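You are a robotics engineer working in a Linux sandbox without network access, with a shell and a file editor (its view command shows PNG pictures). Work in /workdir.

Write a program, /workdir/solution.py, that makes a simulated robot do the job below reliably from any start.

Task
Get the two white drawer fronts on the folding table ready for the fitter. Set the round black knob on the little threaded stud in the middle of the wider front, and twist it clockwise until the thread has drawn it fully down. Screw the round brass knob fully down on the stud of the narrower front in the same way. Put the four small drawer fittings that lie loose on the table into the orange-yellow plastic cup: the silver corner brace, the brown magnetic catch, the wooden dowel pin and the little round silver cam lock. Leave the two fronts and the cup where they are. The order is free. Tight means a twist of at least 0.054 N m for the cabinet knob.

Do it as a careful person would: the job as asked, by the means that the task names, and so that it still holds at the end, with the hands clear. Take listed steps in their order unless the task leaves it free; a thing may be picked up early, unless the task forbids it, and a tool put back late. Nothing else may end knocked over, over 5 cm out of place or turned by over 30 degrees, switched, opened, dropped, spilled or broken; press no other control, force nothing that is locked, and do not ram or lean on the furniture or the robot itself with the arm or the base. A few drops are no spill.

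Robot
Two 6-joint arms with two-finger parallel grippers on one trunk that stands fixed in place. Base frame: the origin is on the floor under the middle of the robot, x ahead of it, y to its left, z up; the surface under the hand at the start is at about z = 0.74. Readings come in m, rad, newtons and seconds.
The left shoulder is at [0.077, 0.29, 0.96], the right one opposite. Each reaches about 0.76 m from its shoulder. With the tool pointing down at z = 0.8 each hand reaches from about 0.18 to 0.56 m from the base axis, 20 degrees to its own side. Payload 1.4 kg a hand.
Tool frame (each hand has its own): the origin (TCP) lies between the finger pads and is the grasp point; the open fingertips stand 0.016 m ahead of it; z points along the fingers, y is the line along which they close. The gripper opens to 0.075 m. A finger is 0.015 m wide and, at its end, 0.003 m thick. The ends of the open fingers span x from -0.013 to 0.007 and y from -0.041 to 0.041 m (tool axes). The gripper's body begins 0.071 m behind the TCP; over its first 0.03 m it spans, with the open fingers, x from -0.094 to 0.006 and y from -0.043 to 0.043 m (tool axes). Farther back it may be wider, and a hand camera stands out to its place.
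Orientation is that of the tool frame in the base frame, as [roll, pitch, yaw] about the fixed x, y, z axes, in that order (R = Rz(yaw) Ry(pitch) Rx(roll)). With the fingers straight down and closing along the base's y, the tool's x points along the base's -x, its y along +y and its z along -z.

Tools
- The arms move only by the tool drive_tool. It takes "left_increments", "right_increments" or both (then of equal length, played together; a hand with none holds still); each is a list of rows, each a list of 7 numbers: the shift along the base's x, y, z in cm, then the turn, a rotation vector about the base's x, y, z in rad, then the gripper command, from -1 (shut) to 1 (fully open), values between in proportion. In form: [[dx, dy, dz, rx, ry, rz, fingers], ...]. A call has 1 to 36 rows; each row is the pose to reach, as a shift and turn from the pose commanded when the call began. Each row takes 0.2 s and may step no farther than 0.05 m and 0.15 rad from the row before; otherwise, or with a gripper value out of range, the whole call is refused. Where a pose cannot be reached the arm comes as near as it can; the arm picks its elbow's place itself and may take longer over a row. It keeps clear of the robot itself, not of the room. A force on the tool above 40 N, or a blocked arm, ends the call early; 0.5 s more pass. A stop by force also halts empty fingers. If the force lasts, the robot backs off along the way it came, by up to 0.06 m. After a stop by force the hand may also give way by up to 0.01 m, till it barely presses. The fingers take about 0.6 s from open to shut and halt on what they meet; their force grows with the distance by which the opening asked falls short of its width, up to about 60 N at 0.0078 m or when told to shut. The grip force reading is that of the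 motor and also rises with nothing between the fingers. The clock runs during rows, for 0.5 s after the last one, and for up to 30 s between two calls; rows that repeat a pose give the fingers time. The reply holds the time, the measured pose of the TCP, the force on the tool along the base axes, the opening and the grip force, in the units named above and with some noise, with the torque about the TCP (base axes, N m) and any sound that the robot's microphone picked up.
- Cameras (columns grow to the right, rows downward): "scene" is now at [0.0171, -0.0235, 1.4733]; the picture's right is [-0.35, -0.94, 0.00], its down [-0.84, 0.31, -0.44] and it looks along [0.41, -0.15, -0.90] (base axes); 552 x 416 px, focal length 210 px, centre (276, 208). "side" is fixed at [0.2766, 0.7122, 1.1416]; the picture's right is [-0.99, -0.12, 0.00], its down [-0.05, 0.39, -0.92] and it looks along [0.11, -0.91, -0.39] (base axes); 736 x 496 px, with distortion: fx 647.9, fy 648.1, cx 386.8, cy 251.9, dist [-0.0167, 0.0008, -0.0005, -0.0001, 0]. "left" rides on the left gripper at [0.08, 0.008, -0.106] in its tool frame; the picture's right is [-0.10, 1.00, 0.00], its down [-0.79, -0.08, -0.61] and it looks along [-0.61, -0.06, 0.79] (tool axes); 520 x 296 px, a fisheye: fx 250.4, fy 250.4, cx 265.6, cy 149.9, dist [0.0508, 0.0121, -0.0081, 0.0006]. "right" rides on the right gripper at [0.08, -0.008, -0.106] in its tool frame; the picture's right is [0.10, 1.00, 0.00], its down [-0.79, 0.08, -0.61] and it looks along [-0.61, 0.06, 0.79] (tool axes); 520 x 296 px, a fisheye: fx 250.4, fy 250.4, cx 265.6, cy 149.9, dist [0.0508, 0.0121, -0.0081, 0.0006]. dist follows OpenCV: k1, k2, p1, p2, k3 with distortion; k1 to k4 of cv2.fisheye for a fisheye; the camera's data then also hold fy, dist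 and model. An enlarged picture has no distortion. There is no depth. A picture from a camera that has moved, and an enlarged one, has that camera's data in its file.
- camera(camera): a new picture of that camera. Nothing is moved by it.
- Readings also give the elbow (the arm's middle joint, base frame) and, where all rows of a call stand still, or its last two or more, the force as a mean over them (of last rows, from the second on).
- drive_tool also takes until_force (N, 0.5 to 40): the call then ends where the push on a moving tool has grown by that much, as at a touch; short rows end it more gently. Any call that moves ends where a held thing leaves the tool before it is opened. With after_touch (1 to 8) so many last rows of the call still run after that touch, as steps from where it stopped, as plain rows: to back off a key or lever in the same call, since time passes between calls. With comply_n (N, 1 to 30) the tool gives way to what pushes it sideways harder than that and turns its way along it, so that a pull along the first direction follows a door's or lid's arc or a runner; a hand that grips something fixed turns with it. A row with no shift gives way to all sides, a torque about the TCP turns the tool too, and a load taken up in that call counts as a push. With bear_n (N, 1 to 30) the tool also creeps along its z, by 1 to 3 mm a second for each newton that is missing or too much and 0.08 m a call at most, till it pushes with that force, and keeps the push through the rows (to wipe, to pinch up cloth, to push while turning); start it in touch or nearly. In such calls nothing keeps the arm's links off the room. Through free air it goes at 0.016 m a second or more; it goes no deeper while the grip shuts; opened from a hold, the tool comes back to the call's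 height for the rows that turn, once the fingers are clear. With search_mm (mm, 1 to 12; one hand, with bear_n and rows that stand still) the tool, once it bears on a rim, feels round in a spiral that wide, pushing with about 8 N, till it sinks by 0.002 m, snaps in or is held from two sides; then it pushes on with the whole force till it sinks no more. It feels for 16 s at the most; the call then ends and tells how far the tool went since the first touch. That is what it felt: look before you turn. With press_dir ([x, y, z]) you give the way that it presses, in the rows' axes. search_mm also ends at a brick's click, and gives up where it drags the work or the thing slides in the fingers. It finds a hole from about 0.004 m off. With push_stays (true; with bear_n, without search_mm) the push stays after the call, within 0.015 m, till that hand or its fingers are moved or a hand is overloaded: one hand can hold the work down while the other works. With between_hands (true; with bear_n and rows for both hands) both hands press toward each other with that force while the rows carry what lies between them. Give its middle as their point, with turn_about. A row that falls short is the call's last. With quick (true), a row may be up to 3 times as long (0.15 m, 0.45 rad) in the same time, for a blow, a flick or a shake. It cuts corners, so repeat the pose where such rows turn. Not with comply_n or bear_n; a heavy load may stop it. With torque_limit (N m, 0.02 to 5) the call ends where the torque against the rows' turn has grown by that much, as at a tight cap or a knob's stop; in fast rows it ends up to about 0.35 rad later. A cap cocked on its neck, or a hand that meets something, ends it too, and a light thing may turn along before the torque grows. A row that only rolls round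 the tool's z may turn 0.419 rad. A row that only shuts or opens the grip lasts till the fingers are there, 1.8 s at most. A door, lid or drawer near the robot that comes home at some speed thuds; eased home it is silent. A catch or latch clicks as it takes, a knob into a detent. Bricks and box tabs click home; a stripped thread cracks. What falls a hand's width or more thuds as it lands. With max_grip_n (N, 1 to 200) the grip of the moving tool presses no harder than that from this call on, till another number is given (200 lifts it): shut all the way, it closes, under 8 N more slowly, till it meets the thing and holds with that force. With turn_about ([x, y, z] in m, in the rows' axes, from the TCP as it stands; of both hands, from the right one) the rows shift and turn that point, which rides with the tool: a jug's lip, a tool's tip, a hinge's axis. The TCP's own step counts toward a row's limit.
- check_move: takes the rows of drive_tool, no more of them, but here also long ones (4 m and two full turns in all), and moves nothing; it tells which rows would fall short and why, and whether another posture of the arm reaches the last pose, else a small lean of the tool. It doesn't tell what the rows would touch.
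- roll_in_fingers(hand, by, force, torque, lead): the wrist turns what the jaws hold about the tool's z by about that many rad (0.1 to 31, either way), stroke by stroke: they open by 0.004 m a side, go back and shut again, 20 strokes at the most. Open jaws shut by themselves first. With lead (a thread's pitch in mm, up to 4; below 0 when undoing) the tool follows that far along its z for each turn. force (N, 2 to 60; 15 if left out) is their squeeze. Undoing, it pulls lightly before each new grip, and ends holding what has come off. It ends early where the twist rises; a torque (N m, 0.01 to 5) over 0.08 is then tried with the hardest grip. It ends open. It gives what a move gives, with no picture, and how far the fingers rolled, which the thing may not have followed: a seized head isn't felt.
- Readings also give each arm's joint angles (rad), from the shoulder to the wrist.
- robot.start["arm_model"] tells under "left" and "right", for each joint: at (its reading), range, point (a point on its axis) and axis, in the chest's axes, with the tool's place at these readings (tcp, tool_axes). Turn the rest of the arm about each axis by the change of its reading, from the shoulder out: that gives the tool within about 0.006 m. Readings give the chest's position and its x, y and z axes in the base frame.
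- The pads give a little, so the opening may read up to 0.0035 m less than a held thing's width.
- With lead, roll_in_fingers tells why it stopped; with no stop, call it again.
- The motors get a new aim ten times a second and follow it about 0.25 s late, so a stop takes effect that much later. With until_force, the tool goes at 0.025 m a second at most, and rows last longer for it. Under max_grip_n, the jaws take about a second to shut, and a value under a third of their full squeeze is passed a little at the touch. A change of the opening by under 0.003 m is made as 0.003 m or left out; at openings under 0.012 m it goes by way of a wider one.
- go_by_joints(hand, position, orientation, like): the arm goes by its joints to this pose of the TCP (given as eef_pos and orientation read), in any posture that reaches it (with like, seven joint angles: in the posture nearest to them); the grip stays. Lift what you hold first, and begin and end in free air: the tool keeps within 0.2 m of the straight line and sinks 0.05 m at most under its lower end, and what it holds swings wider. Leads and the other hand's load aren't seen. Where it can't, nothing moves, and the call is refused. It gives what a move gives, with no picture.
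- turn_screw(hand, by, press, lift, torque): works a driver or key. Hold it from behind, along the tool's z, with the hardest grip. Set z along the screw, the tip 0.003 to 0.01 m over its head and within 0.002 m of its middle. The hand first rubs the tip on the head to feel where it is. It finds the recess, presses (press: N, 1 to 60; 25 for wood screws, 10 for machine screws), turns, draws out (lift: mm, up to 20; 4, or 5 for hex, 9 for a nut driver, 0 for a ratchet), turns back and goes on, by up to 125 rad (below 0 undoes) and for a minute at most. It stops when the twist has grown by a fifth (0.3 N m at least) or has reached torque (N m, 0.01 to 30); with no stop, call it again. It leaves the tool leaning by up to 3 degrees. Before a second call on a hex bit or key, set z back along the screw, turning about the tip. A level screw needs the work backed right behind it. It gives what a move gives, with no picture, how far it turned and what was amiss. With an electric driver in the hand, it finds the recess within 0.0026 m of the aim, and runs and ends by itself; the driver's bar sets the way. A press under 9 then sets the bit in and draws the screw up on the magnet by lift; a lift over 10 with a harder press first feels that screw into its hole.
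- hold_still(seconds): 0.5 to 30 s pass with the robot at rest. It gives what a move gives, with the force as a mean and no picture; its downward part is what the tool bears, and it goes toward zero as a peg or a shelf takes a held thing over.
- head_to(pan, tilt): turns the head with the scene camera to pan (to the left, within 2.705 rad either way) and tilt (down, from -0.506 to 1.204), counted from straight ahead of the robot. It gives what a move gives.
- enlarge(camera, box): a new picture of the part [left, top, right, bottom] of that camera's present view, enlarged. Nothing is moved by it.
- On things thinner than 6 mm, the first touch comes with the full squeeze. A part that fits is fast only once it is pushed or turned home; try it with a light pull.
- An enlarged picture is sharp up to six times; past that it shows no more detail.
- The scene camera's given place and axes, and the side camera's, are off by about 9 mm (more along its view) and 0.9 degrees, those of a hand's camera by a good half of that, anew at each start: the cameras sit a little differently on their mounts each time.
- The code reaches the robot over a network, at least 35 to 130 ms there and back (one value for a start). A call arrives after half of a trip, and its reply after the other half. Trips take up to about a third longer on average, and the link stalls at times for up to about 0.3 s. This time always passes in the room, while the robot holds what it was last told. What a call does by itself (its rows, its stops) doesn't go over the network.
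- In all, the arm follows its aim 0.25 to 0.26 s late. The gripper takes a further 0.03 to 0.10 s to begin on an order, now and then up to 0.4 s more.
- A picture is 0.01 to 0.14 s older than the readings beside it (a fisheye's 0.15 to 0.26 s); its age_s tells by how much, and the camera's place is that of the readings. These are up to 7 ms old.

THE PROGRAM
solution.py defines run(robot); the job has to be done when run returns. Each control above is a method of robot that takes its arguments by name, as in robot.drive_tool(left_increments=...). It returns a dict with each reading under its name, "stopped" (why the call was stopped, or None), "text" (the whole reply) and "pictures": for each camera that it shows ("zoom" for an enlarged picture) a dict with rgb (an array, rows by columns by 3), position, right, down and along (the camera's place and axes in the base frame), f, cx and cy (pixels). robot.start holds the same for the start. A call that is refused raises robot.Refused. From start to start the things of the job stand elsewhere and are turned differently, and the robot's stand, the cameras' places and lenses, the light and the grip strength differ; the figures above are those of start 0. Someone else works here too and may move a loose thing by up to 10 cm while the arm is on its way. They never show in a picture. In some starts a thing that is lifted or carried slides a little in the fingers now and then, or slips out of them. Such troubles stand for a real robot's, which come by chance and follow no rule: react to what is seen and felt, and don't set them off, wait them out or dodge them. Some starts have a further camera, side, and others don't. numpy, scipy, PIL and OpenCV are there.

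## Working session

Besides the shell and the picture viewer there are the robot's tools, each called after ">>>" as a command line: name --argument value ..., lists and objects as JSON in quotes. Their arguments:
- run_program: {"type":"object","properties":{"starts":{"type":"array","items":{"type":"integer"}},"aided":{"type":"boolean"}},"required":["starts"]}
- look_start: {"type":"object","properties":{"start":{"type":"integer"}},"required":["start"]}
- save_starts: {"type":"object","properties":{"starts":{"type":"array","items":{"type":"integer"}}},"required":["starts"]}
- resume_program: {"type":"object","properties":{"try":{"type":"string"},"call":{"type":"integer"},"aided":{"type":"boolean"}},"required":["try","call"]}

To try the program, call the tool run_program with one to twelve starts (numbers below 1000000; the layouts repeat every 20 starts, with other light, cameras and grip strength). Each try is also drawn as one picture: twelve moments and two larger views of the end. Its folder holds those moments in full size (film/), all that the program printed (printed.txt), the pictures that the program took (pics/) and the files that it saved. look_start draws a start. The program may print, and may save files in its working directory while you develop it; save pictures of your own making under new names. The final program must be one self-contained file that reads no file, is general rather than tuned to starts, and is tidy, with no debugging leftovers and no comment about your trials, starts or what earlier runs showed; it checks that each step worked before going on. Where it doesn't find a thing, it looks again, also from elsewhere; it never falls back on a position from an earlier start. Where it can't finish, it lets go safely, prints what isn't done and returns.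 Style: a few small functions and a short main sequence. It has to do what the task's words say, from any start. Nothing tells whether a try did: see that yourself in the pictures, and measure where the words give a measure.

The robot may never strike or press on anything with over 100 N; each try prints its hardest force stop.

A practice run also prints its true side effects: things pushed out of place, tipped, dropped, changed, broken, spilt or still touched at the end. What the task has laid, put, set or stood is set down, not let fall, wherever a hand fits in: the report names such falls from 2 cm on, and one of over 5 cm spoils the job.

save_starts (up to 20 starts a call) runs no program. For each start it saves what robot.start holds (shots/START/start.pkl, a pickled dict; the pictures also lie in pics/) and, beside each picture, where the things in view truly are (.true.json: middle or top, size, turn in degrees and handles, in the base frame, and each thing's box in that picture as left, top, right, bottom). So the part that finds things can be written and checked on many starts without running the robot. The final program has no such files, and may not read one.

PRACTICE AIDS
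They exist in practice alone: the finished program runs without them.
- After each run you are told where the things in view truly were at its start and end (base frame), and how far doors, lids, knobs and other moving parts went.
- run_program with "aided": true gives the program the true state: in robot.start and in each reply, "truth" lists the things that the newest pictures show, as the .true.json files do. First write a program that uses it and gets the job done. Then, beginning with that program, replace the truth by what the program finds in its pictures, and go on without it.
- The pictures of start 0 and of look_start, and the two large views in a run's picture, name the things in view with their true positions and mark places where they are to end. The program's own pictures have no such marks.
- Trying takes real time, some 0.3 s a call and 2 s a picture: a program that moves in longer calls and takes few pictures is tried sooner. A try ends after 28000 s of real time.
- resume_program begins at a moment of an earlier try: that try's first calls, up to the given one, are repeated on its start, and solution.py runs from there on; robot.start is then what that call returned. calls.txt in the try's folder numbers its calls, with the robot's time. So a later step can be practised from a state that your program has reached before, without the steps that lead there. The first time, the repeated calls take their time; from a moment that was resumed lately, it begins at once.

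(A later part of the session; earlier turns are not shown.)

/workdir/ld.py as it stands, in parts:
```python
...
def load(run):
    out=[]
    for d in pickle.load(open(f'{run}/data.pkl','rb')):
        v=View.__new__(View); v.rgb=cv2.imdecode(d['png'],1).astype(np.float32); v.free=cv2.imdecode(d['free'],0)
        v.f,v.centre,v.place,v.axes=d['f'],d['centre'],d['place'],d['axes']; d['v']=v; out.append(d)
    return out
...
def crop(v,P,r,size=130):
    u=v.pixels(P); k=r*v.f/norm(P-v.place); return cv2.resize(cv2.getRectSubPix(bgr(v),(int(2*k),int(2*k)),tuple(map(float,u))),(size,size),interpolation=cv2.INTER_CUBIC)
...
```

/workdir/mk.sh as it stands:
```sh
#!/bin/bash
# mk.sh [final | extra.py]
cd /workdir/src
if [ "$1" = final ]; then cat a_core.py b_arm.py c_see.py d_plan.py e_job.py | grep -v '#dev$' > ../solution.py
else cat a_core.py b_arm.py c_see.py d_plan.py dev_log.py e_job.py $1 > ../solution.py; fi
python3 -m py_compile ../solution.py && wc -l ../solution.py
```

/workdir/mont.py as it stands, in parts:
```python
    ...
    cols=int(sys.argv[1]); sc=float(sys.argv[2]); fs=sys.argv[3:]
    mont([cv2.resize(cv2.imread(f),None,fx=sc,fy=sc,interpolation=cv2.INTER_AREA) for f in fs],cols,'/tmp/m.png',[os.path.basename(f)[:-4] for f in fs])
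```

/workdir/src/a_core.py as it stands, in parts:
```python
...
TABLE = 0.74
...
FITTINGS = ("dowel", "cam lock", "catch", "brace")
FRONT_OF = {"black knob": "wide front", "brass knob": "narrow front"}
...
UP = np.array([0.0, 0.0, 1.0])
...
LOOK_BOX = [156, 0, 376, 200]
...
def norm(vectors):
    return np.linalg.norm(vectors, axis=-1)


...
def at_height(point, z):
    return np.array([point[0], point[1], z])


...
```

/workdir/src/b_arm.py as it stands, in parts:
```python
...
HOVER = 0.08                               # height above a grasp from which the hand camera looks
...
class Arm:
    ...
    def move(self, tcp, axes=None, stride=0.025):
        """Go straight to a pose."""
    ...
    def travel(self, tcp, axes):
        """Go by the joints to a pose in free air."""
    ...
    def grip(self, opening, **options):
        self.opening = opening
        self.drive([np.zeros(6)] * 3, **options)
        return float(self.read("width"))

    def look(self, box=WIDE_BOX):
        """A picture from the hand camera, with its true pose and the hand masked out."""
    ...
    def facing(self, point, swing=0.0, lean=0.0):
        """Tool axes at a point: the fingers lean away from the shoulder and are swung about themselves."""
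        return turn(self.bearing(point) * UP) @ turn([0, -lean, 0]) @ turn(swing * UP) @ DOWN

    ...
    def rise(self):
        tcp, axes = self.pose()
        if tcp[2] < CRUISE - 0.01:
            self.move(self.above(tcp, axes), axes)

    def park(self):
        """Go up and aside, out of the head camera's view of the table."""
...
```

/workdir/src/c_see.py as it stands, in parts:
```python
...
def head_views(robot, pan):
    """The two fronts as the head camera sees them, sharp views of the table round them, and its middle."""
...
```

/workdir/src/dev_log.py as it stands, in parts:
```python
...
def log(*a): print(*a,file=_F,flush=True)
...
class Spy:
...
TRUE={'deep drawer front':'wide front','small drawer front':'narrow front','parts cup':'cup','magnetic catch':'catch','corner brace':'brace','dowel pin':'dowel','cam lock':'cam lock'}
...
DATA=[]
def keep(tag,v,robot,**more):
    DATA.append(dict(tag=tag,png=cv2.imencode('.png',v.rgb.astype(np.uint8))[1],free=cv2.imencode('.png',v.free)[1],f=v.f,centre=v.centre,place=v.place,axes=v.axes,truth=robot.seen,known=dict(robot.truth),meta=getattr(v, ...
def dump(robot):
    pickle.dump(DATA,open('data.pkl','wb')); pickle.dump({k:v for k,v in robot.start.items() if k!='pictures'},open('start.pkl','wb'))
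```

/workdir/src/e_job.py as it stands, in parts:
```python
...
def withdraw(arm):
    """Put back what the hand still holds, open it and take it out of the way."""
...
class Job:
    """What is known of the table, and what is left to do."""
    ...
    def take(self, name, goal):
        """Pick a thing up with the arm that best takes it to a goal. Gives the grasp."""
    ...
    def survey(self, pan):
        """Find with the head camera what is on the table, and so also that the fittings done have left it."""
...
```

```bash
cd /workdir; cat > src/dev_drop.py <<'E'
def run(robot):
    robot=Spy(robot); job=Job(robot); rng=np.random.default_rng(int(abs(robot.start['left_eef_pos'][0])*1e5))
    names={v:k for k,v in TRUE.items()}
    def true(name):
        if 'knob' in name:
            return min([t for t in robot.seen if 'knob' in t['name']],key=lambda t:norm(np.array(t['centre'][:2])-home[name][:2]),default=None)
        return next((t for t in robot.seen if t['name']==names[name]),None)
    try:
        job.survey(0); home={n:t.place for n,t in job.things.items()}
        off=job.things['wide front'].place-at_height(robot.truth['deep drawer front']['centre'],TABLE)
        for name in ('cam lock','brass knob','catch','brace','black knob'):
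            try:
                g=job.take(name,'cup' if name in FITTINGS else FRONT_OF[name]); arm=g.arm
                h=rng.uniform(0.04,0.1); arm.move(g.tcp+h*UP,g.axes); arm.load=None; arm.grip(0.07); robot.hold_still(seconds=2)
                arm.move(g.tcp+HOVER*UP,g.axes); arm.look(); t=true(name); log('DROP',name,round(h,3),t)
                if t:
                    p=at_height(t['centre'],TABLE)+off; lean=np.arccos(-g.axes[2,2])
                    for hh,sw in ((HOVER,0),(0.04,0.7)):
                        A=arm.facing(p,sw,lean); arm.travel(p+(hh+0.02)*UP,A); keep('fallen '+name,arm.look(LOOK_BOX),robot,off=off)
                arm.rise()
            except Trouble as e:
                log('TROUBLE',name,e)
                for a in job.arms: withdraw(a)
        for a in job.arms: a.park()
        head_views(robot,0)
        for t in robot.truth.values(): log('END',t)
    finally:
        DATA[:]=[d for d in DATA if d['tag'].startswith(('fallen','tile','wide'))]; dump(robot)
E
./mk.sh dev_drop.py
```

```text
1262 ../solution.py
```

>>> run_program --starts '[0,2,3,5,7,10,15,16]' --aided true

```text
start 0: the program ran to its end; ended at 336 s after 214 calls; force stops 0; side effects: front knob0 tipped; front knob1 tipped; corner brace was let fall 4 cm into its place; magnetic catch was let fall 4 cm into its place; cam lock was let fall 3 cm into its place; picture: runs/013_start0/film.png
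truly, at the start (base frame, m): deep drawer front middle [0.41, -0.16, 0.749], turned 90.0 degrees; small drawer front middle [0.4, 0.14, 0.749], turned 90.0 degrees; corner brace middle [0.54, -0.2, 0.746], turned 0.0 degrees; parts cup middle [0.56, -0.01, 0.77], turned 0.0 degrees; magnetic catch middle [0.54, -0.13, 0.746], turned 0.0 degrees; dowel pin middle [0.53, 0.11, 0.745], turned 0.0 degrees; cam lock middle [0.53, 0.18, 0.746], turned 0.0 degrees; cabinet knob middle [0.27, 0.08, 0.754], turned 0.0 degrees; cabinet knob middle [0.27, -0.1, 0.754], turned 0.0 degrees
truly, at the end (base frame, m): deep drawer front middle [0.41, -0.16, 0.749], turned 90.0 degrees; small drawer front middle [0.4, 0.14, 0.749], turned 90.0 degrees; corner brace middle [0.536, -0.211, 0.748], turned 14.0 degrees; parts cup middle [0.56, -0.01, 0.77], turned 0.0 degrees; magnetic catch middle [0.539, -0.131, 0.746], turned 7.0 degrees; dowel pin middle [0.53, 0.11, 0.745], turned 0.0 degrees; cam lock middle [0.5, 0.176, 0.746], turned -154.0 degrees; cabinet knob middle [0.417, -0.152, 0.772], turned -140.0 degrees; sash brush middle [0.491, -0.7, 0.748], turned 0.0 degrees; claw hammer middle [0.62, -0.416, 0.754], turned 12.0 degrees
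truly, parts that move: middle nail slides from 0 (shut) to 26 (open) mm: 0 at the start, 0 to 0 on the way, 0 at the end; heat pump remote power button slides from 0 (shut) to 3 (open) mm: -0 at the start, -0 to -0 on the way, -0 at the end; heat pump remote warmer button slides from 0 (shut) to 3 (open) mm: -0 at the start, -0 to -0 on the way, -0 at the end; heat pump remote cooler button slides from 0 (shut) to 3 (open) mm: -0 at the start, -0 to -0 on the way, -0 at the end

start 2: the program ran to its end; ended at 323 s after 196 calls; force stops 0; side effects: front knob0 tipped; front knob1 tipped; catch was dropped, not set down; cam lock was dropped, not set down; corner brace was let fall 4 cm into its place; magnetic catch was let fall 7 cm into its place; picture: runs/013_start2/film.png
truly, at the start (base frame, m): deep drawer front middle [0.41, -0.16, 0.749], turned 90.0 degrees; small drawer front middle [0.4, 0.14, 0.749], turned 90.0 degrees; corner brace middle [0.54, -0.2, 0.746], turned 0.0 degrees; parts cup middle [0.56, -0.01, 0.77], turned 0.0 degrees; magnetic catch middle [0.54, -0.13, 0.746], turned 0.0 degrees; dowel pin middle [0.53, 0.11, 0.745], turned 0.0 degrees; cam lock middle [0.53, 0.18, 0.746], turned 0.0 degrees; cabinet knob middle [0.27, -0.1, 0.754], turned 0.0 degrees; cabinet knob middle [0.27, 0.08, 0.754], turned 0.0 degrees
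truly, at the end (base frame, m): deep drawer front middle [0.41, -0.16, 0.749], turned 90.0 degrees; small drawer front middle [0.4, 0.14, 0.749], turned 90.0 degrees; corner brace middle [0.54, -0.189, 0.748], turned -13.0 degrees; parts cup middle [0.56, -0.01, 0.77], turned 0.0 degrees; magnetic catch middle [0.539, -0.131, 0.746], turned 1.0 degrees; dowel pin middle [0.53, 0.11, 0.745], turned 0.0 degrees; cam lock middle [0.575, 0.135, 0.746], turned 0.0 degrees; sash brush middle [0.491, -0.7, 0.748], turned 0.0 degrees; cabinet knob middle [0.259, -0.09, 0.753], turned 8.0 degrees; claw hammer middle [0.62, -0.416, 0.754], turned 12.0 degrees
truly, parts that move: middle nail slides from 0 (shut) to 26 (open) mm: 0 at the start, 0 to 0 on the way, 0 at the end

start 3: the program ran to its end; ended at 334 s after 222 calls; force stops 0; side effects: front knob0 tipped; front knob1 tipped; corner brace was dropped, not set down; catch was dropped, not set down; cam lock was dropped, not set down; corner brace was let fall 7 cm into its place; picture: runs/013_start3/film.png
truly, at the start (base frame, m): deep drawer front middle [0.41, -0.16, 0.749], turned 90.0 degrees; small drawer front middle [0.4, 0.14, 0.749], turned 90.0 degrees; corner brace middle [0.54, -0.2, 0.746], turned 0.0 degrees; parts cup middle [0.56, -0.01, 0.77], turned 0.0 degrees; magnetic catch middle [0.54, -0.13, 0.746], turned 0.0 degrees; dowel pin middle [0.53, 0.11, 0.745], turned 0.0 degrees; cam lock middle [0.53, 0.18, 0.746], turned 0.0 degrees; cabinet knob middle [0.27, 0.08, 0.754], turned 0.0 degrees; cabinet knob middle [0.27, -0.1, 0.754], turned 0.0 degrees; sash brush middle [0.491, -0.7, 0.748], turned 0.0 degrees; claw hammer middle [0.62, -0.416, 0.754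], turned 12.0 degrees
truly, at the end (base frame, m): deep drawer front middle [0.41, -0.16, 0.749], turned 90.0 degrees; small drawer front middle [0.4, 0.14, 0.749], turned 90.0 degrees; corner brace middle [0.553, -0.209, 0.746], turned 47.0 degrees; parts cup middle [0.56, -0.01, 0.77], turned 0.0 degrees; magnetic catch middle [0.547, -0.131, 0.746], turned -3.0 degrees; dowel pin middle [0.53, 0.11, 0.745], turned 0.0 degrees; cam lock middle [0.501, 0.198, 0.746], turned 112.0 degrees; sash brush middle [0.491, -0.7, 0.748], turned 0.0 degrees; claw hammer middle [0.62, -0.416, 0.754], turned 12.0 degrees; cabinet knob middle [0.295, -0.087, 0.753], turned -38.0 degrees; cabinet knob middle [0.261, 0.082, 0.753], turned 20.0 degrees
truly, parts that move: middle nail slides from 0 (shut) to 26 (open) mm: 0 at the start, 0 to 0 on the way, 0 at the end

start 5: the program ran to its end; ended at 355 s after 226 calls; force stops 0; side effects: front knob0 tipped; front knob1 tipped; corner brace was dropped, not set down; cam lock was dropped, not set down; corner brace was let fall 7 cm into its place; magnetic catch was let fall 4 cm into its place; picture: runs/013_start5/film.png
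truly, at the start (base frame, m): deep drawer front middle [0.41, -0.16, 0.749], turned 90.0 degrees; small drawer front middle [0.4, 0.14, 0.749], turned 90.0 degrees; corner brace middle [0.54, -0.2, 0.746], turned 0.0 degrees; parts cup middle [0.56, -0.01, 0.77], turned 0.0 degrees; magnetic catch middle [0.54, -0.13, 0.746], turned 0.0 degrees; dowel pin middle [0.53, 0.11, 0.745], turned 0.0 degrees; cam lock middle [0.53, 0.18, 0.746], turned 0.0 degrees; cabinet knob middle [0.27, 0.08, 0.754], turned 0.0 degrees; cabinet knob middle [0.27, -0.1, 0.754], turned 0.0 degrees
truly, at the end (base frame, m): deep drawer front middle [0.41, -0.16, 0.749], turned 90.0 degrees; small drawer front middle [0.4, 0.14, 0.749], turned 90.0 degrees; corner brace middle [0.551, -0.211, 0.748], turned -33.0 degrees; parts cup middle [0.56, -0.01, 0.77], turned 0.0 degrees; magnetic catch middle [0.539, -0.142, 0.746], turned 42.0 degrees; dowel pin middle [0.53, 0.11, 0.745], turned 0.0 degrees; cam lock middle [0.54, 0.182, 0.748], turned 88.0 degrees; sash brush middle [0.491, -0.7, 0.748], turned 0.0 degrees; claw hammer middle [0.62, -0.416, 0.754], turned 12.0 degrees
truly, parts that move: heat pump remote power button slides from 0 (shut) to 3 (open) mm: -0 at the start, -0 to -0 on the way, -0 at the end; heat pump remote warmer button slides from 0 (shut) to 3 (open) mm: -0 at the start, -0 to -0 on the way, -0 at the end; heat pump remote cooler button slides from 0 (shut) to 3 (open) mm: -0 at the start, -0 to -0 on the way, -0 at the end

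start 7: the program ran to its end; ended at 318 s after 208 calls; force stops 0; side effects: front knob1 tipped; catch was dropped, not set down; cam lock was dropped, not set down; magnetic catch was let fall 9 cm into its place; cam lock was let fall 8 cm into its place; picture: runs/013_start7/film.png
truly, at the start (base frame, m): deep drawer front middle [0.41, -0.26, 0.749], turned 90.0 degrees; small drawer front middle [0.4, 0.04, 0.749], turned 90.0 degrees; corner brace middle [0.54, -0.3, 0.746], turned 0.0 degrees; parts cup middle [0.56, -0.11, 0.77], turned 0.0 degrees; magnetic catch middle [0.54, -0.23, 0.746], turned 0.0 degrees; dowel pin middle [0.53, 0.01, 0.745], turned 0.0 degrees; cam lock middle [0.53, 0.08, 0.746], turned 0.0 degrees; cabinet knob middle [0.27, -0.2, 0.754], turned 0.0 degrees; cabinet knob middle [0.27, -0.02, 0.754], turned 0.0 degrees
truly, at the end (base frame, m): 
truly, parts that move: middle nail slides from 0 (shut) to 26 (open) mm: 0 at the start, 0 to 0 on the way, 0 at the end

start 10: the program ran to its end; ended at 283 s after 174 calls; force stops 0; side effects: front knob0 tipped; front knob1 tipped; front knob0 on the floor; catch was dropped, not set down; corner brace was let fall 5 cm into its place; magnetic catch was let fall 7 cm into its place; picture: runs/013_start10/film.png
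truly, at the start (base frame, m): deep drawer front middle [0.41, -0.21, 0.749], turned 90.0 degrees; small drawer front middle [0.4, 0.09, 0.749], turned 90.0 degrees; corner brace middle [0.54, -0.25, 0.746], turned 0.0 degrees; parts cup middle [0.56, -0.06, 0.77], turned 0.0 degrees; magnetic catch middle [0.54, -0.18, 0.746], turned 0.0 degrees; dowel pin middle [0.53, 0.06, 0.745], turned 0.0 degrees; cam lock middle [0.53, 0.13, 0.746], turned 0.0 degrees; cabinet knob middle [0.27, 0.03, 0.754], turned 0.0 degrees; cabinet knob middle [0.27, -0.15, 0.754], turned 0.0 degrees
truly, at the end (base frame, m):

start 15: the program ran to its end; ended at 352 s after 226 calls; force stops 0; side effects: front knob0 tipped; front knob1 tipped; corner brace was dropped, not set down; cam lock was dropped, not set down; corner brace was let fall 7 cm into its place; cam lock was let fall 7 cm into its place; picture: runs/013_start15/film.png
truly, at the start (base frame, m): deep drawer front middle [0.46, -0.16, 0.749], turned 90.0 degrees; small drawer front middle [0.45, 0.14, 0.749], turned 90.0 degrees; corner brace middle [0.59, -0.2, 0.746], turned 0.0 degrees; parts cup middle [0.61, -0.01, 0.77], turned 0.0 degrees; magnetic catch middle [0.59, -0.13, 0.746], turned 0.0 degrees; dowel pin middle [0.58, 0.11, 0.745], turned 0.0 degrees; cam lock middle [0.58, 0.18, 0.746], turned 0.0 degrees; cabinet knob middle [0.32, 0.08, 0.754], turned 0.0 degrees; cabinet knob middle [0.32, -0.1, 0.754], turned 0.0 degrees
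truly, at the end (base frame, m): deep drawer front middle [0.46, -0.16, 0.749], turned 90.0 degrees; small drawer front middle [0.45, 0.14, 0.749], turned 90.0 degrees; corner brace middle [0.593, -0.201, 0.746], turned 3.0 degrees; parts cup middle [0.61, -0.01, 0.77], turned 0.0 degrees; magnetic catch middle [0.664, -0.182, 0.746], turned -1.0 degrees; dowel pin middle [0.58, 0.11, 0.745], turned 0.0 degrees; cam lock middle [0.582, 0.182, 0.746], turned -1.0 degrees; sash brush middle [0.541, -0.7, 0.748], turned 0.0 degrees; cabinet knob middle [0.337, -0.095, 0.753], turned -19.0 degrees; cabinet knob middle [0.368, 0.099, 0.755], turned -109.0 degrees
truly, parts that move: heat pump remote warmer button slides from 0 (shut) to 3 (open) mm: -0 at the start, -0 to -0 on the way, -0 at the end; heat pump remote cooler button slides from 0 (shut) to 3 (open) mm: -0 at the start, -0 to -0 on the way, -0 at the end; heat pump remote power button slides from 0 (shut) to 3 (open) mm: -0 at the start, -0 to -0 on the way, -0 at the end

start 16: the program ran to its end; ended at 344 s after 215 calls; force stops 0; side effects: front knob0 tipped; front knob1 tipped; corner brace was dropped, not set down; catch was dropped, not set down; cam lock was dropped, not set down; corner brace was let fall 8 cm into its place; picture: runs/013_start16/film.png
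truly, at the start (base frame, m): deep drawer front middle [0.36, -0.26, 0.749], turned 90.0 degrees; small drawer front middle [0.35, 0.04, 0.749], turned 90.0 degrees; corner brace middle [0.49, -0.3, 0.746], turned 0.0 degrees; parts cup middle [0.51, -0.11, 0.77], turned 0.0 degrees; magnetic catch middle [0.49, -0.23, 0.746], turned 0.0 degrees; dowel pin middle [0.48, 0.01, 0.745], turned 0.0 degrees; cam lock middle [0.48, 0.08, 0.746], turned 0.0 degrees; cabinet knob middle [0.22, -0.02, 0.754], turned 0.0 degrees; cabinet knob middle [0.22, -0.2, 0.754], turned 0.0 degrees
truly, at the end (base frame, m): deep drawer front middle [0.36, -0.26, 0.749], turned 90.0 degrees; small drawer front middle [0.35, 0.04, 0.749], turned 90.0 degrees; corner brace middle [0.499, -0.298, 0.746], turned -5.0 degrees; parts cup middle [0.51, -0.11, 0.77], turned 0.0 degrees; magnetic catch middle [0.493, -0.227, 0.746], turned 0.0 degrees; dowel pin middle [0.48, 0.01, 0.745], turned 0.0 degrees; cam lock middle [0.473, 0.093, 0.746], turned 0.0 degrees; cabinet knob middle [0.227, -0.246, 0.753], turned 116.0 degrees; claw hammer middle [0.57, -0.516, 0.754], turned 12.0 degrees; sash brush middle [0.441, -0.8, 0.748], turned 0.0 degrees
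truly, parts that move: heat pump remote power button slides from 0 (shut) to 3 (open) mm: -0 at the start, -0 to -0 on the way, -0 at the end; heat pump remote warmer button slides from 0 (shut) to 3 (open) mm: -0 at the start, -0 to -0 on the way, -0 at the end; heat pump remote cooler button slides from 0 (shut) to 3 (open) mm: -0 at the start, -0 to -0 on the way, -0 at the end
```

```bash
cd /workdir; ./mk.sh; grep -h "DROP\|TROUBLE" runs/013_*/dev.txt | sed "s/'name': //; s/'size': \[[^]]*\], //" | sort -k2,3 -s | cut -c1-170
```

```text
1234 ../solution.py
DROP black knob 0.08 {'cabinet knob', 'centre': [0.264, 0.057, 0.757], 'yaw': -19.0, 'tilt': 102, 'foot_top_z': [0.735, 0.779]}
TROUBLE black knob stopped in row 5 (right hand): the held thing left the tool; the commanded pose is now the measured one
DROP black knob 0.04 {'cabinet knob', 'centre': [0.337, -0.095, 0.753], 'yaw': -19.0, 'tilt': 68, 'foot_top_z': [0.73, 0.776]}
DROP black knob 0.1 {'cabinet knob', 'centre': [0.227, -0.246, 0.753], 'yaw': 116.0, 'tilt': 68, 'foot_top_z': [0.726, 0.779]}
TROUBLE black knob stopped in row 6 (right hand): the held thing left the tool; the commanded pose is now the measured one
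DROP black knob 0.064 {'cabinet knob', 'centre': [0.295, -0.087, 0.753], 'yaw': -38.0, 'tilt': 68, 'foot_top_z': [0.729, 0.777]}
DROP black knob 0.075 {'cabinet knob', 'centre': [0.294, 0.036, 0.753], 'yaw': -103.0, 'tilt': 68, 'foot_top_z': [0.727, 0.778]}
DROP black knob 0.042 None
DROP brace 0.04 {'corner brace', 'centre': [0.536, -0.211, 0.748], 'yaw': 14.0, 'tilt': 90, 'foot_top_z': [0.74, 0.756]}
DROP brace 0.058 None
DROP brace 0.064 None
DROP brace 0.074 {'corner brace', 'centre': [0.551, -0.211, 0.748], 'yaw': -33.0, 'tilt': 90, 'foot_top_z': [0.74, 0.756]}
DROP brace 0.088 {'corner brace', 'centre': [0.553, -0.209, 0.746], 'yaw': 47.0, 'tilt': 0, 'foot_top_z': [0.74, 0.752]}
DROP brace 0.094 {'corner brace', 'centre': [0.593, -0.201, 0.746], 'yaw': 3.0, 'tilt': 0, 'foot_top_z': [0.74, 0.752]}
DROP brace 0.095 {'corner brace', 'centre': [0.499, -0.298, 0.746], 'yaw': -5.0, 'tilt': 0, 'foot_top_z': [0.74, 0.752]}
TROUBLE brace out of reach
TROUBLE brace out of reach
TROUBLE brace out of reach
TROUBLE brace the brace is not where it was
DROP brass knob 0.078 {'cabinet knob', 'centre': [0.264, 0.057, 0.757], 'yaw': -19.0, 'tilt': 102, 'foot_top_z': [0.735, 0.779]}
TROUBLE brass knob stopped in row 6 (left hand): the held thing left the tool; the commanded pose is now the measured one
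DROP brass knob 0.076 {'cabinet knob', 'centre': [0.368, 0.099, 0.755], 'yaw': -109.0, 'tilt': 180, 'foot_top_z': [0.74, 0.769]}
DROP brass knob 0.048 {'cabinet knob', 'centre': [0.228, -0.027, 0.753], 'yaw': 21.0, 'tilt': 68, 'foot_top_z': [0.727, 0.779]}
DROP brass knob 0.062 None
DROP brass knob 0.074 {'cabinet knob', 'centre': [0.261, 0.082, 0.753], 'yaw': 20.0, 'tilt': 68, 'foot_top_z': [0.73, 0.776]}
DROP brass knob 0.085 {'cabinet knob', 'centre': [0.276, 0.056, 0.753], 'yaw': 4.0, 'tilt': 68, 'foot_top_z': [0.731, 0.774]}
DROP brass knob 0.079 {'cabinet knob', 'centre': [0.27, -0.02, 0.754], 'yaw': 1.0, 'tilt': 0, 'foot_top_z': [0.74, 0.769]}
DROP cam lock 0.043 {'cam lock', 'centre': [0.5, 0.176, 0.746], 'yaw': -154.0, 'tilt': 180, 'foot_top_z': [0.74, 0.752]}
TROUBLE cam lock the cam lock is not where it was
DROP cam lock 0.065 {'cam lock', 'centre': [0.582, 0.182, 0.746], 'yaw': -1.0, 'tilt': 0, 'foot_top_z': [0.74, 0.752]}
DROP cam lock 0.09 {'cam lock', 'centre': [0.473, 0.093, 0.746], 'yaw': 0.0, 'tilt': 0, 'foot_top_z': [0.74, 0.752]}
DROP cam lock 0.055 {'cam lock', 'centre': [0.575, 0.135, 0.746], 'yaw': 0.0, 'tilt': 0, 'foot_top_z': [0.74, 0.752]}
TROUBLE cam lock out of reach
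DROP cam lock 0.076 {'cam lock', 'centre': [0.501, 0.198, 0.746], 'yaw': 112.0, 'tilt': 180, 'foot_top_z': [0.74, 0.752]}
DROP cam lock 0.063 {'cam lock', 'centre': [0.54, 0.182, 0.748], 'yaw': 88.0, 'tilt': 90, 'foot_top_z': [0.74, 0.755]}
DROP cam lock 0.099 {'cam lock', 'centre': [0.485, 0.086, 0.746], 'yaw': 0.0, 'tilt': 0, 'foot_top_z': [0.74, 0.752]}
DROP catch 0.04 {'magnetic catch', 'centre': [0.539, -0.142, 0.746], 'yaw': 42.0, 'tilt': 0, 'foot_top_z': [0.74, 0.753]}
DROP catch 0.043 {'magnetic catch', 'centre': [0.539, -0.131, 0.746], 'yaw': 7.0, 'tilt': 0, 'foot_top_z': [0.74, 0.753]}
DROP catch 0.072 {'magnetic catch', 'centre': [0.547, -0.131, 0.746], 'yaw': -3.0, 'tilt': 0, 'foot_top_z': [0.74, 0.753]}
DROP catch 0.078 None
DROP catch 0.081 {'magnetic catch', 'centre': [0.493, -0.227, 0.746], 'yaw': 0.0, 'tilt': 0, 'foot_top_z': [0.74, 0.753]}
DROP catch 0.085 None
DROP catch 0.097 {'magnetic catch', 'centre': [0.541, -0.23, 0.746], 'yaw': 0.0, 'tilt': 0, 'foot_top_z': [0.74, 0.753]}
TROUBLE catch the catch is not where it was
```

```bash
cd /workdir; cat mont.py; cat > t_a.py <<'E'
from ld import *
TN={'cam lock':'cam lock','catch':'magnetic catch','brace':'corner brace','black knob':'cabinet knob','brass knob':'cabinet knob'}
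rows={k:[] for k in TN}
for run in sorted(glob.glob('runs/013_*')):
    D=load(run)
    for n in TN:
        ds=[d for d in D if d['tag']=='fallen '+n]
        for d in ds[:1]:
            ts=[t for t in d['truth'] if t['name']==TN[n]]
            if not ts: continue
            t=min(ts,key=lambda t:norm(np.array(t['centre'][:2])-d['meta']['pose'][0][:2]))
            im=crop(d['v'],np.array(t['centre'])+d['off'],0.036,160); cv2.putText(im,f"{run[13:]} t{t['tilt']} y{t['yaw']:.0f}",(2,12),0,0.42,(0,255,0),1); rows[n].append(im)
img=np.vstack([np.hstack(r+[np.zeros_like(r[0])]*(8-len(r))) for r in rows.values()]); cv2.imwrite('/tmp/m.png',img); print('ok')
E
python3 t_a.py
```

```text
import sys, cv2, numpy as np, os
def mont(ims, cols, out, labels=None):
    h=max(i.shape[0] for i in ims); w=max(i.shape[1] for i in ims)
    rows=(len(ims)+cols-1)//cols
    M=np.zeros((rows*h,cols*w,3),np.uint8)
    for k,i in enumerate(ims):
        if i.ndim==2: i=cv2.cvtColor(i,cv2.COLOR_GRAY2BGR)
        y,x=k//cols*h,k%cols*w
        M[y:y+i.shape[0],x:x+i.shape[1]]=i
        if labels: cv2.putText(M,str(labels[k]),(x+3,y+13),0,0.45,(0,255,255),1)
    cv2.imwrite(out,M)
if __name__=='__main__':
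    cols=int(sys.argv[1]); sc=float(sys.argv[2]); fs=sys.argv[3:]
    mont([cv2.resize(cv2.imread(f),None,fx=sc,fy=sc,interpolation=cv2.INTER_AREA) for f in fs],cols,'/tmp/m.png',[os.path.basename(f)[:-4] for f in fs])
ok
```

View /tmp/m.png

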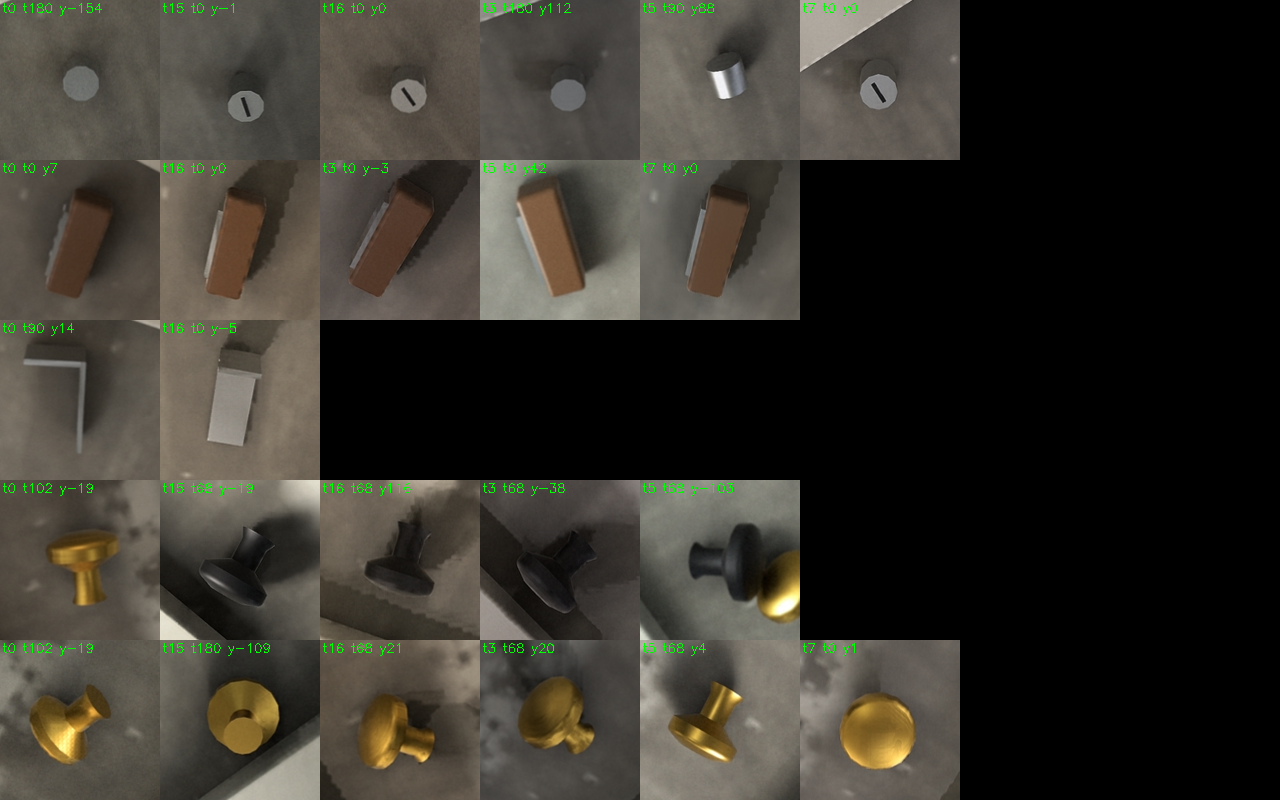

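```bash
cd /workdir; for s in 10 7 2; do echo; echo S$s; grep -v "surprise\|learn\|round\|found" runs/013_start$s/dev.txt | cut -c1-170 | grep -v "^END" | head -50; done | grep -B7 TROUBLE | head -120
```

```text
S10
fronts [(0.89, 410.2, -195.5, 740.0, 90.0), (0.69, 403.3, 86.2, 740.0, 89.4)]
mount left [-7.4  0.3  7.1]
  grasp left [527.8 136.1 756.8] z [ 9.4 -3.3] y [18.9 54.1  0. ] 41.0
   spot cam lock 0.83 [0.9 0.3] 0.0
   spot cam lock 0.07 [ 40.9 -18.6] -34.0
TROUBLE cam lock the cam lock is not where it was
  grasp left [269.9  36.3 770. ] z [0. 0.] y [44.8 35.7  0. ] 60.0
   spot brass knob 0.88 [ 1.9 -2.9] 0.0
   spot brass knob 0.85 [ 0.3 -0.5] 0.0
   spot brass knob 0.81 [-0.9 -0.6] 0.0
  gripped # 78 t 135.0 tcp [271.3  33.5 764.4] z [-0.3  0.4] j6 0.028 F [ 0.  -1.5  1.3] T [ 0.03  0.05 -0.02] w 0.0306 21.6
   # 79 drive_tool STOP stopped in row 6 (left hand): the held thing left the tool; the commanded pose is now the measured one
   # 79 drive_tool {'heard': 'thud'}
TROUBLE brass knob stopped in row 6 (left hand): the held thing left the tool; the commanded pose is now the measured one
--
DROP brace 0.064 None
  grasp right [ 269.4 -143.7  770. ] z [0. 0.] y [-34.3  45.9   0. ] 60.0
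   spot black knob 0.83 [-0.6  2.4] 0.0
   spot black knob 0.76 [-0.4 -0.4] 0.0
   spot black knob 0.72 [ 0.7 -0.8] 0.0
  gripped # 163 t 268.1 tcp [ 268.  -141.9  766.1] z [-0.5 -0.1] j6 -0.009 F [1.5 1.  0.6] T [-0.08  0.   -0.01] w 0.0306 21.8
   # 164 drive_tool STOP stopped in row 5 (right hand): the held thing left the tool; the commanded pose is now the measured one
TROUBLE black knob stopped in row 5 (right hand): the held thing left the tool; the commanded pose is now the measured one
--
  touch 2.4 lean 10.0 off [-0.8  0.5 -0.2]
  gripped # 130 t 205.1 tcp [ 542.  -221.7  759.3] z [9.6 0. ] j6 0.119 F [-5.5 -1.   1.2] T [ 0.02 -0.05  0.02] w 0.0153 21.4
   # 133 drive_tool {'heard': 'thud'}
DROP catch 0.097 {'name': 'magnetic catch', 'centre': [0.541, -0.23, 0.746], 'size': [0.044, 0.016, 0.013], 'yaw': 0.0, 'tilt': 0, 'foot_top_z': [0.74, 0.753]}
  grasp right [ 530.8 -288.6  756.5] z [5. 0.] y [ 0.  57.3  0. ] 42.0
   spot brace 0.7 [-0.3 -3. ] -1.2
   spot brace 0.13 [-16.7  12.9] 4.0
TROUBLE brace the brace is not where it was
--
  grasp left [538.4 184.4 756.8] z [ 9.7 -2.3] y [13.4 55.7  0. ] 41.0
   spot cam lock 0.75 [3. 3.] -0.0
   spot cam lock 0.72 [0.2 0.5] -0.0
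  down 1.0 1.3 # 40 t 71.8 tcp [539.8 188.2 758.1] z [ 9.2 -2.3] j6 0.073 F [-1.3 -0.6  2.9] T [0.09 0.06 0.01] w 0.041 0.0
  touch 1.3 lean 10.0 off [ 0.9 -0.1  0. ]
  gripped # 42 t 75.6 tcp [540.3 189.2 758.2] z [ 9.3 -2.1] j6 0.072 F [-2.4  0.4  3.5] T [0.07 0.06 0.  ] w 0.014 21.6
DROP cam lock 0.055 {'name': 'cam lock', 'centre': [0.575, 0.135, 0.746], 'size': [0.015, 0.015, 0.012], 'yaw': 0.0, 'tilt': 0, 'foot_top_z': [0.74, 0.752]}
TROUBLE cam lock out of reach
--
DROP brace 0.058 None
  grasp right [282.2 -97.1 770. ] z [0. 0.] y [-38.6  42.3   0. ] 60.0
   spot black knob 0.95 [-0.4  2.7] 0.0
   spot black knob 0.91 [-0.4  0.4] 0.0
   spot black knob 0.85 [ 1.6 -1.4] 0.0
  gripped # 186 t 309.7 tcp [282.6 -94.6 767.1] z [-0.3  0.2] j6 -0.009 F [-2.6 -2.   1.3] T [ 0.05 -0.04  0.02] w 0.0308 22.5
   # 187 drive_tool STOP stopped in row 6 (right hand): the held thing left the tool; the commanded pose is now the measured one
TROUBLE black knob stopped in row 6 (right hand): the held thing left the tool; the commanded pose is now the measured one
```

```bash
cd /workdir; diff runs/011_start43/solution.py runs/012_start79/solution.py | head -220
```

```text
20c20
<          "brace": (0.04, 0.016, 0.024), "stud": (0.004, 0.004, 0.0085)}
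---
>          "brace": (0.04, 0.016, 0.024), "stud": (0.004, 0.004, 0.008), "stand": (0.32, 0.9, 0.128)}
293c293
<         """From the shoulder to the wrist's first joint, for a hand that leans in the arm's plane."""
---
>         """From the shoulder to the wrist's first joint."""
295,296c295
<         lean = np.arccos(min(-axes[2, 2], 1))
<         return np.hypot(norm(wrist[..., :2]) - 0.02 - 0.04 * np.cos(lean), wrist[..., 2] - 0.041 - 0.04 * np.sin(lean))
---
>         return np.hypot(norm(wrist[..., :2]) - 0.02, wrist[..., 2] - 0.041)
467c466
<           "stud": [lathe((1.9, 0), (1.9, 8.5))]}
---
>           "stud": [lathe((1.9, 0), (1.9, 7.3))]}
470a470
> SURE_SCORES = {"dowel": 0.78, "cam lock": 0.5, "catch": 0.62, "brace": 0.62}   # above what clutter gets
519c519
< def outline(view, pieces):
---
> def outline(view, pieces, silhouette=False):
521,527c521,526
<     rows = np.empty((0, 5))
<     for number, piece in enumerate(pieces):
<         hull = cv2.convexHull(view.pixels(piece).astype(np.float32))[:, 0].astype(float)
<         sides = np.roll(hull, -1, 0) - hull
<         outward = unit(sides[:, ::-1] * [1, -1])
<         shown = (((rows[:, None, :2] - hull) * outward).sum(2) > 0.7).any(1)
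<         ends = np.cumsum(norm(sides))
---
>     hulls = [cv2.convexHull(view.pixels(piece).astype(np.float32))[:, 0].astype(float) for piece in pieces]
>     sides = [np.roll(hull, -1, 0) - hull for hull in hulls]
>     outward = [unit(side[:, ::-1] * [1, -1]) for side in sides]
>     rows = []
>     for number, side in enumerate(sides):
>         ends = np.cumsum(norm(side))
530,531c529,534
<         pixels = hull[k] + unit(sides[k]) * (steps - ends[k] + norm(sides[k]))[:, None]
<         rows = np.vstack([rows[shown], np.column_stack([pixels, outward[k], np.full(len(k), number)])])
---
>         pixels = hulls[number][k] + unit(side[k]) * (steps - ends[k] + norm(side[k]))[:, None]
>         shown = np.ones(len(k), bool)
>         for other in set(range(0 if silhouette else number, len(pieces))) - {number}:
>             shown &= (((pixels[:, None] - hulls[other]) * outward[other]).sum(2) > 0.7).any(1)
>         rows.append(np.column_stack([pixels, outward[number][k], np.full(len(k), number)])[shown])
>     rows = np.vstack(rows)
598c601
< def spot(view, thing, reach=0.025, least=0.4):
---
> def spot(view, thing, reach=0.025, least=0.43):
639c642
<         pixels, normals, owners = outline(near, pieces(change))
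---
>         pixels, normals, owners = outline(near, pieces(change), silhouette=True)
683a687,689
> STAND = Thing("stand", TABLE * UP)         # the plate that carries the arms
> 
> 
712a719,723
> def crowding(room):
>     """The cost of having little room."""
>     return 150 * np.maximum(0.008 - room, 0) + 600 * np.maximum(0.004 - room, 0)
> 
> 
724c735
<             cost += 150 * max(0.009 - room, 0)
---
>             cost += crowding(room)
751c762
<     for swing, room in product(np.linspace(-1.6, 1.6, 9), (0.028, 0.014)):
---
>     for swing, room in product(np.linspace(-1.8, 1.8, 13), (0.028, 0.014)):
764c775
<     return cheapest(choices, others, HOVER, 0.008)
---
>     return cheapest(choices, [*others, STAND], HOVER, 0.008)
771c782
<     spots = np.vstack([grid(np.array([0, 0, z]), 0.007, (9, 9)) for z in (0.008, 0.013, 0.019, 0.03)])
---
>     spots = np.vstack([grid(np.array([0, 0, z]), 0.007, (9, 9)) for z in (0.008, 0.012, 0.017, 0.023, 0.029, 0.034)])
781c792
<             costs = 300 * np.maximum(0.008 - room, 0) + 20 * lifts + (lifts > 0.02) + 3 * norm(spots[near, :2])
---
>             costs = 2 * crowding(room) + 20 * lifts + 80 * np.maximum(lifts - 0.017, 0) + 3 * norm(spots[near, :2])
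854c865
<     arm.learn_errors(other)
---
>     arm.learn_errors(other, (0.003, 0.03))
883d893
<     grasp.arm.load = grasp
913,914d922
<     arm.rise()
<     check_held(grasp)
917,922c925,930
< def lower(arm, tcp, axes):
<     """Sink in short steps to a pose, or till the hand or its load rests on something."""
<     height, stalls = arm.pose()[0][2] - tcp[2], 0
<     while stalls < 3 and height > 0.002 + 0.005 * stalls:
<         arm.move(tcp + max(height - 0.004, 0) * UP, axes)
<         before, height = height, arm.pose()[0][2] - tcp[2]
---
> def lower(arm, z):
>     """Sink in short steps to a height, or till the hand or its load rests on something."""
>     height, stalls = arm.pose()[0][2] - z, 0
>     while stalls < 5 and height > 0.002 + 0.005 * stalls:
>         arm.bear(0.004)
>         before, height = height, arm.pose()[0][2] - z
924c932
<         state(arm, f'  in cup {mm(arm.pose()[0] - tcp)}')  #dev
---
>         state(arm, f'  in cup {mm(arm.pose()[0] - arm.goal)}')  #dev
936c944
<     place, _ = fit_round(view, spot(view, cup, 0.04, 0.35), np.eye(3), (0.01, 0.01, 0.006, 0, 0))
---
>     place, _ = fit_round(view, spot(view, cup, 0.04, 0.25), np.eye(3), (0.01, 0.01, 0.006, 0, 0))
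939,943c947,951
<     for height in (CUP_ENTRY, 0.05, 0.035):
<         if arm.pose()[0][2] > release.tcp[2] + height:
<             arm.move(release.tcp + height * UP, release.axes, stride=0.012)
<     lower(arm, release.tcp, release.axes)
<     if (arm.pose()[0] + grasp.corners @ release.axes.T)[:, 2].min() > place[2] + 0.046:
---
>     arm.move(release.tcp + CUP_ENTRY * UP, release.axes)
>     arm.settle(release.tcp + 0.045 * UP, release.axes, within=0.002)
>     arm.goal = release.tcp  #dev
>     lower(arm, release.tcp[2])
>     if (arm.pose()[0] + grasp.corners @ release.axes.T)[:, 2].min() > place[2] + 0.049:
955c963
<     return fit_round(view, spot(view, knob, reach), np.eye(3), (0.005, 0.005, 0.004, 0.008, 0.008))[0]
---
>     return fit_round(view, spot(view, knob, reach, 0.3), np.eye(3), (0.005, 0.005, 0.004, 0.008, 0.008))[0]
970,971d977
<     arm.move(grasp.tcp + HOVER * UP, grasp.axes)
<     check_held(grasp)
998c1004
<     stud = at_height(arm.learn_errors(front, LOOSE).place, FACE)
---
>     stud = arm.learn_errors(front, LOOSE).place + front.size * UP
1003c1009
<     stud = spot(view, Thing("stud", stud), 0.004, 0.3).place
---
>     stud = spot(view, Thing("stud", stud), 0.004, 0.2).place
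1013c1019
<             touch_down(arm, tcp, axes, 0.006)
---
>             touch_down(arm, tcp, axes, 0.008)
1023,1027c1029,1031
<     off = (foot - front.place) @ turn(front.yaw * UP) - front.size * UP
<     tell(arm.robot, foot, f'  gap {mm(off[2])} foot {mm(foot)} front {mm(front.place)} {dg(front.yaw)}')  #dev
<     if abs(off[0]) > 0.015 or abs(off[1]) > 0.006:
<         raise Trouble("the knob is not on its stud")
<     return Thing(front.name, at_height(foot, TABLE), front.yaw), foot, off[2]
---
>     gap = foot[2] - front.place[2] - front.size[2]
>     tell(arm.robot, foot, f'  gap {mm(gap)} foot {mm(foot)} front {mm(front.place)} {dg(front.yaw)}')  #dev
>     return Thing(front.name, at_height(foot, TABLE), front.yaw), foot, gap
1030,1031c1034,1035
< def grip_again(arm, name, front, swing):
<     """Take the knob on its stud with the hand swung back. Gives what see_on_stud does."""
---
> def swing_back(arm, swing):
>     """Let the knob go and swing the hand back round it."""
1036,1041d1039
<     front, foot, gap = see_on_stud(arm, name, front)
<     grasp = Grasp(arm, foot + KNOB_GRIP * UP, arm.facing(foot, swing), SIZES[name][1], KNOB_OPENING)
<     arm.settle(grasp.tcp, grasp.axes, within=0.0007)
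<     arm.grip(0, max_grip_n=GRIP_FORCE)
<     check_held(grasp)
<     return front, foot, gap
1058c1056
< def run_down(arm, name, front, swings, to_turn):
---
> def run_down(job, arm, name, swings):
1060c1058
<     stroke = swings[0] - swings[1] - 0.05
---
>     front, stroke = job.things[FRONT_OF[name]], swings[0] - swings[1] - 0.05
1062,1064c1060,1069
<         front, foot, gap = grip_again(arm, name, front, swings[0])
<         log('  to turn', round(to_turn, 2), round(gap / LEAD, 2))  #dev
<         to_turn = np.clip(to_turn, gap / LEAD - 1.8, gap / LEAD + 1.5)
---
>         swing_back(arm, swings[0])
>         front, foot, gap = see_on_stud(arm, name, front)
>         log('  to turn', round(job.to_turn[name], 2), round(gap / LEAD, 2))  #dev
>         if gap < job.to_turn[name] * LEAD - 0.0035:
>             del job.to_turn[name]
>             raise Trouble("the thread has not taken")
>         to_turn = np.clip(job.to_turn[name], gap / LEAD - 1.8, gap / LEAD + 1.5)
>         grasp = Grasp(arm, foot + KNOB_GRIP * UP, arm.facing(foot, swings[0]), SIZES[name][1], KNOB_OPENING)
>         arm.settle(grasp.tcp, grasp.axes, within=0.0007)
>         close_on(grasp)
1066a1072
>         job.to_turn[name], tight = to_turn - turned, False
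1068,1072c1074,1076
<         tight = False
<         if turned < stroke - 0.1 and to_turn - turned < 1.5:
<             tight, more = tighten(arm, front, foot, min(stroke - turned, 1.0))
<             turned += more
<         to_turn -= turned
---
>         if turned < stroke - 0.1 and job.to_turn[name] < 1.5:
>             tight, turned = tighten(arm, front, foot, min(stroke - turned, 1.0))
>             job.to_turn[name] -= turned
1085c1089
<     if norm((job.things[name].place - stud)[:2]) < 0.015:
---
>     if name in job.to_turn and norm((job.things[name].place - stud)[:2]) < 0.02:
1087c1091
<         swings, to_turn = swing_range(arm, stud), 0
---
>         swings = swing_range(arm, stud)
1097,1098c1101
<         arm.load = None
<         job.on_stud.add(name)
---
>         arm.load, job.to_turn[name] = None, STUD_HEIGHT / LEAD
1100c1103
```

```bash
cd /workdir; for r in 010 011 012 013; do echo $r; for f in runs/${r}_*/dev.txt; do awk -v f=${f:5:11} '/grasp (left|right)/{g=1} /gripped/{ if(g && $0~/w 0.03/){ printf "%s:", f; n=split($0,a,"tcp"); split(a[2],b,"]"); printf "%s %s ", b[1], $(NF); getline; print ($0~/STOP/)?"SLIP":"" } g=0 }' $f; done | sed 's/\[ *[-0-9.]* *[-0-9.]* *//' | tr '\n' ';'; echo; done
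```

```text
010
010_start21: 767.9 21.4 ;010_start22: 768.4 21.4 ;010_start22: 768.9 21.0 ;010_start23: 770.2 23.2 ;010_start25: 768.6 22.7 ;010_start25: 771.6 21.5 ;010_start26: 770.3 21.2 ;010_start26: 770.8 26.0 ;010_start27: 768.3 22.0 ;010_start27: 768.4 22.6 ;010_start28: 768.1 21.2 ;010_start28: 769.6 20.8 ;010_start32: 765.5 21.8 ;010_start33: 768.7 23.1 ;010_start33: 771.  23.9 ;010_start34: 766.2 23.0 ;010_start34: 770.7 23.3 ;010_start36: 766.1 21.1 ;010_start36: 775.5 20.7 ;010_start39: 766.1 22.8 ;
011
011_start41: 768.6 22.4 ;011_start41: 768.  22.3 ;011_start43: 767.9 24.6 ;011_start43: 767.5 23.9 ;011_start44: 766.9 22.3 ;011_start44: 765.1 21.7 ;011_start46: 766.9 21.1 ;011_start46: 767.4 20.8 ;011_start47: 767.7 21.8 ;011_start47: 769.2 21.8 ;011_start50: 767.4 21.9 ;011_start50: 767.7 22.4 ;011_start50: 768.2 21.7 ;011_start51: 767.4 21.8 ;011_start51: 769.2 22.1 ;011_start52: 767.3 23.2 ;011_start52: 768.9 22.7 ;011_start53: 767.5 22.5 ;011_start53: 769.8 21.9 ;011_start54: 766.6 21.4 ;011_start54: 771.  22.3 ;011_start56: 767.4 21.2 ;011_start56: 770.3 20.8 ;011_start59: 767.8 24.7 ;
012
012_start61: 769.  21.5 ;012_start61: 769.4 21.6 ;012_start62: 764.7 22.4 ;012_start62: 767.4 21.8 ;012_start64: 768.  21.5 ;012_start64: 770.1 22.0 ;012_start64: 770.5 21.3 ;012_start65: 767.2 23.6 ;012_start65: 768.2 22.5 ;012_start67: 765.6 21.2 ;012_start67: 770.5 22.3 ;012_start68: 767.2 27.5 ;012_start68: 766.5 20.6 ;012_start71: 767.4 21.8 ;012_start71: 767.9 21.6 ;012_start72: 769.8 23.1 ;012_start72: 767.6 23.1 ;012_start72: 766.8 22.5 ;012_start73: 766.8 23.0 ;012_start73: 766.7 22.2 ;012_start75: 769.  22.8 ;012_start75: 771.4 22.3 ;012_start76: 765.9 21.4 ;012_start76: 767.6 21.4 ;012_start79: 768.3 23.4 SLIP;012_start79: 768.2 22.2 ;
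013
013_start0/: 768.1 23.2 ;013_start0/: 765.  24.0 ;013_start10: 764.4 21.6 SLIP;013_start10: 766.1 21.8 SLIP;013_start15: 768.8 21.7 ;013_start15: 767.2 22.4 ;013_start16: 768.9 20.7 ;013_start16: 764.5 21.4 ;013_start2/: 768.3 20.8 ;013_start2/: 767.1 22.5 SLIP;013_start3/: 767.4 23.2 ;013_start3/: 766.4 21.3 ;013_start5/: 769.6 23.3 ;013_start5/: 765.7 22.3 ;013_start7/: 772.  21.6 ;013_start7/: 767.5 21.6 ;
```

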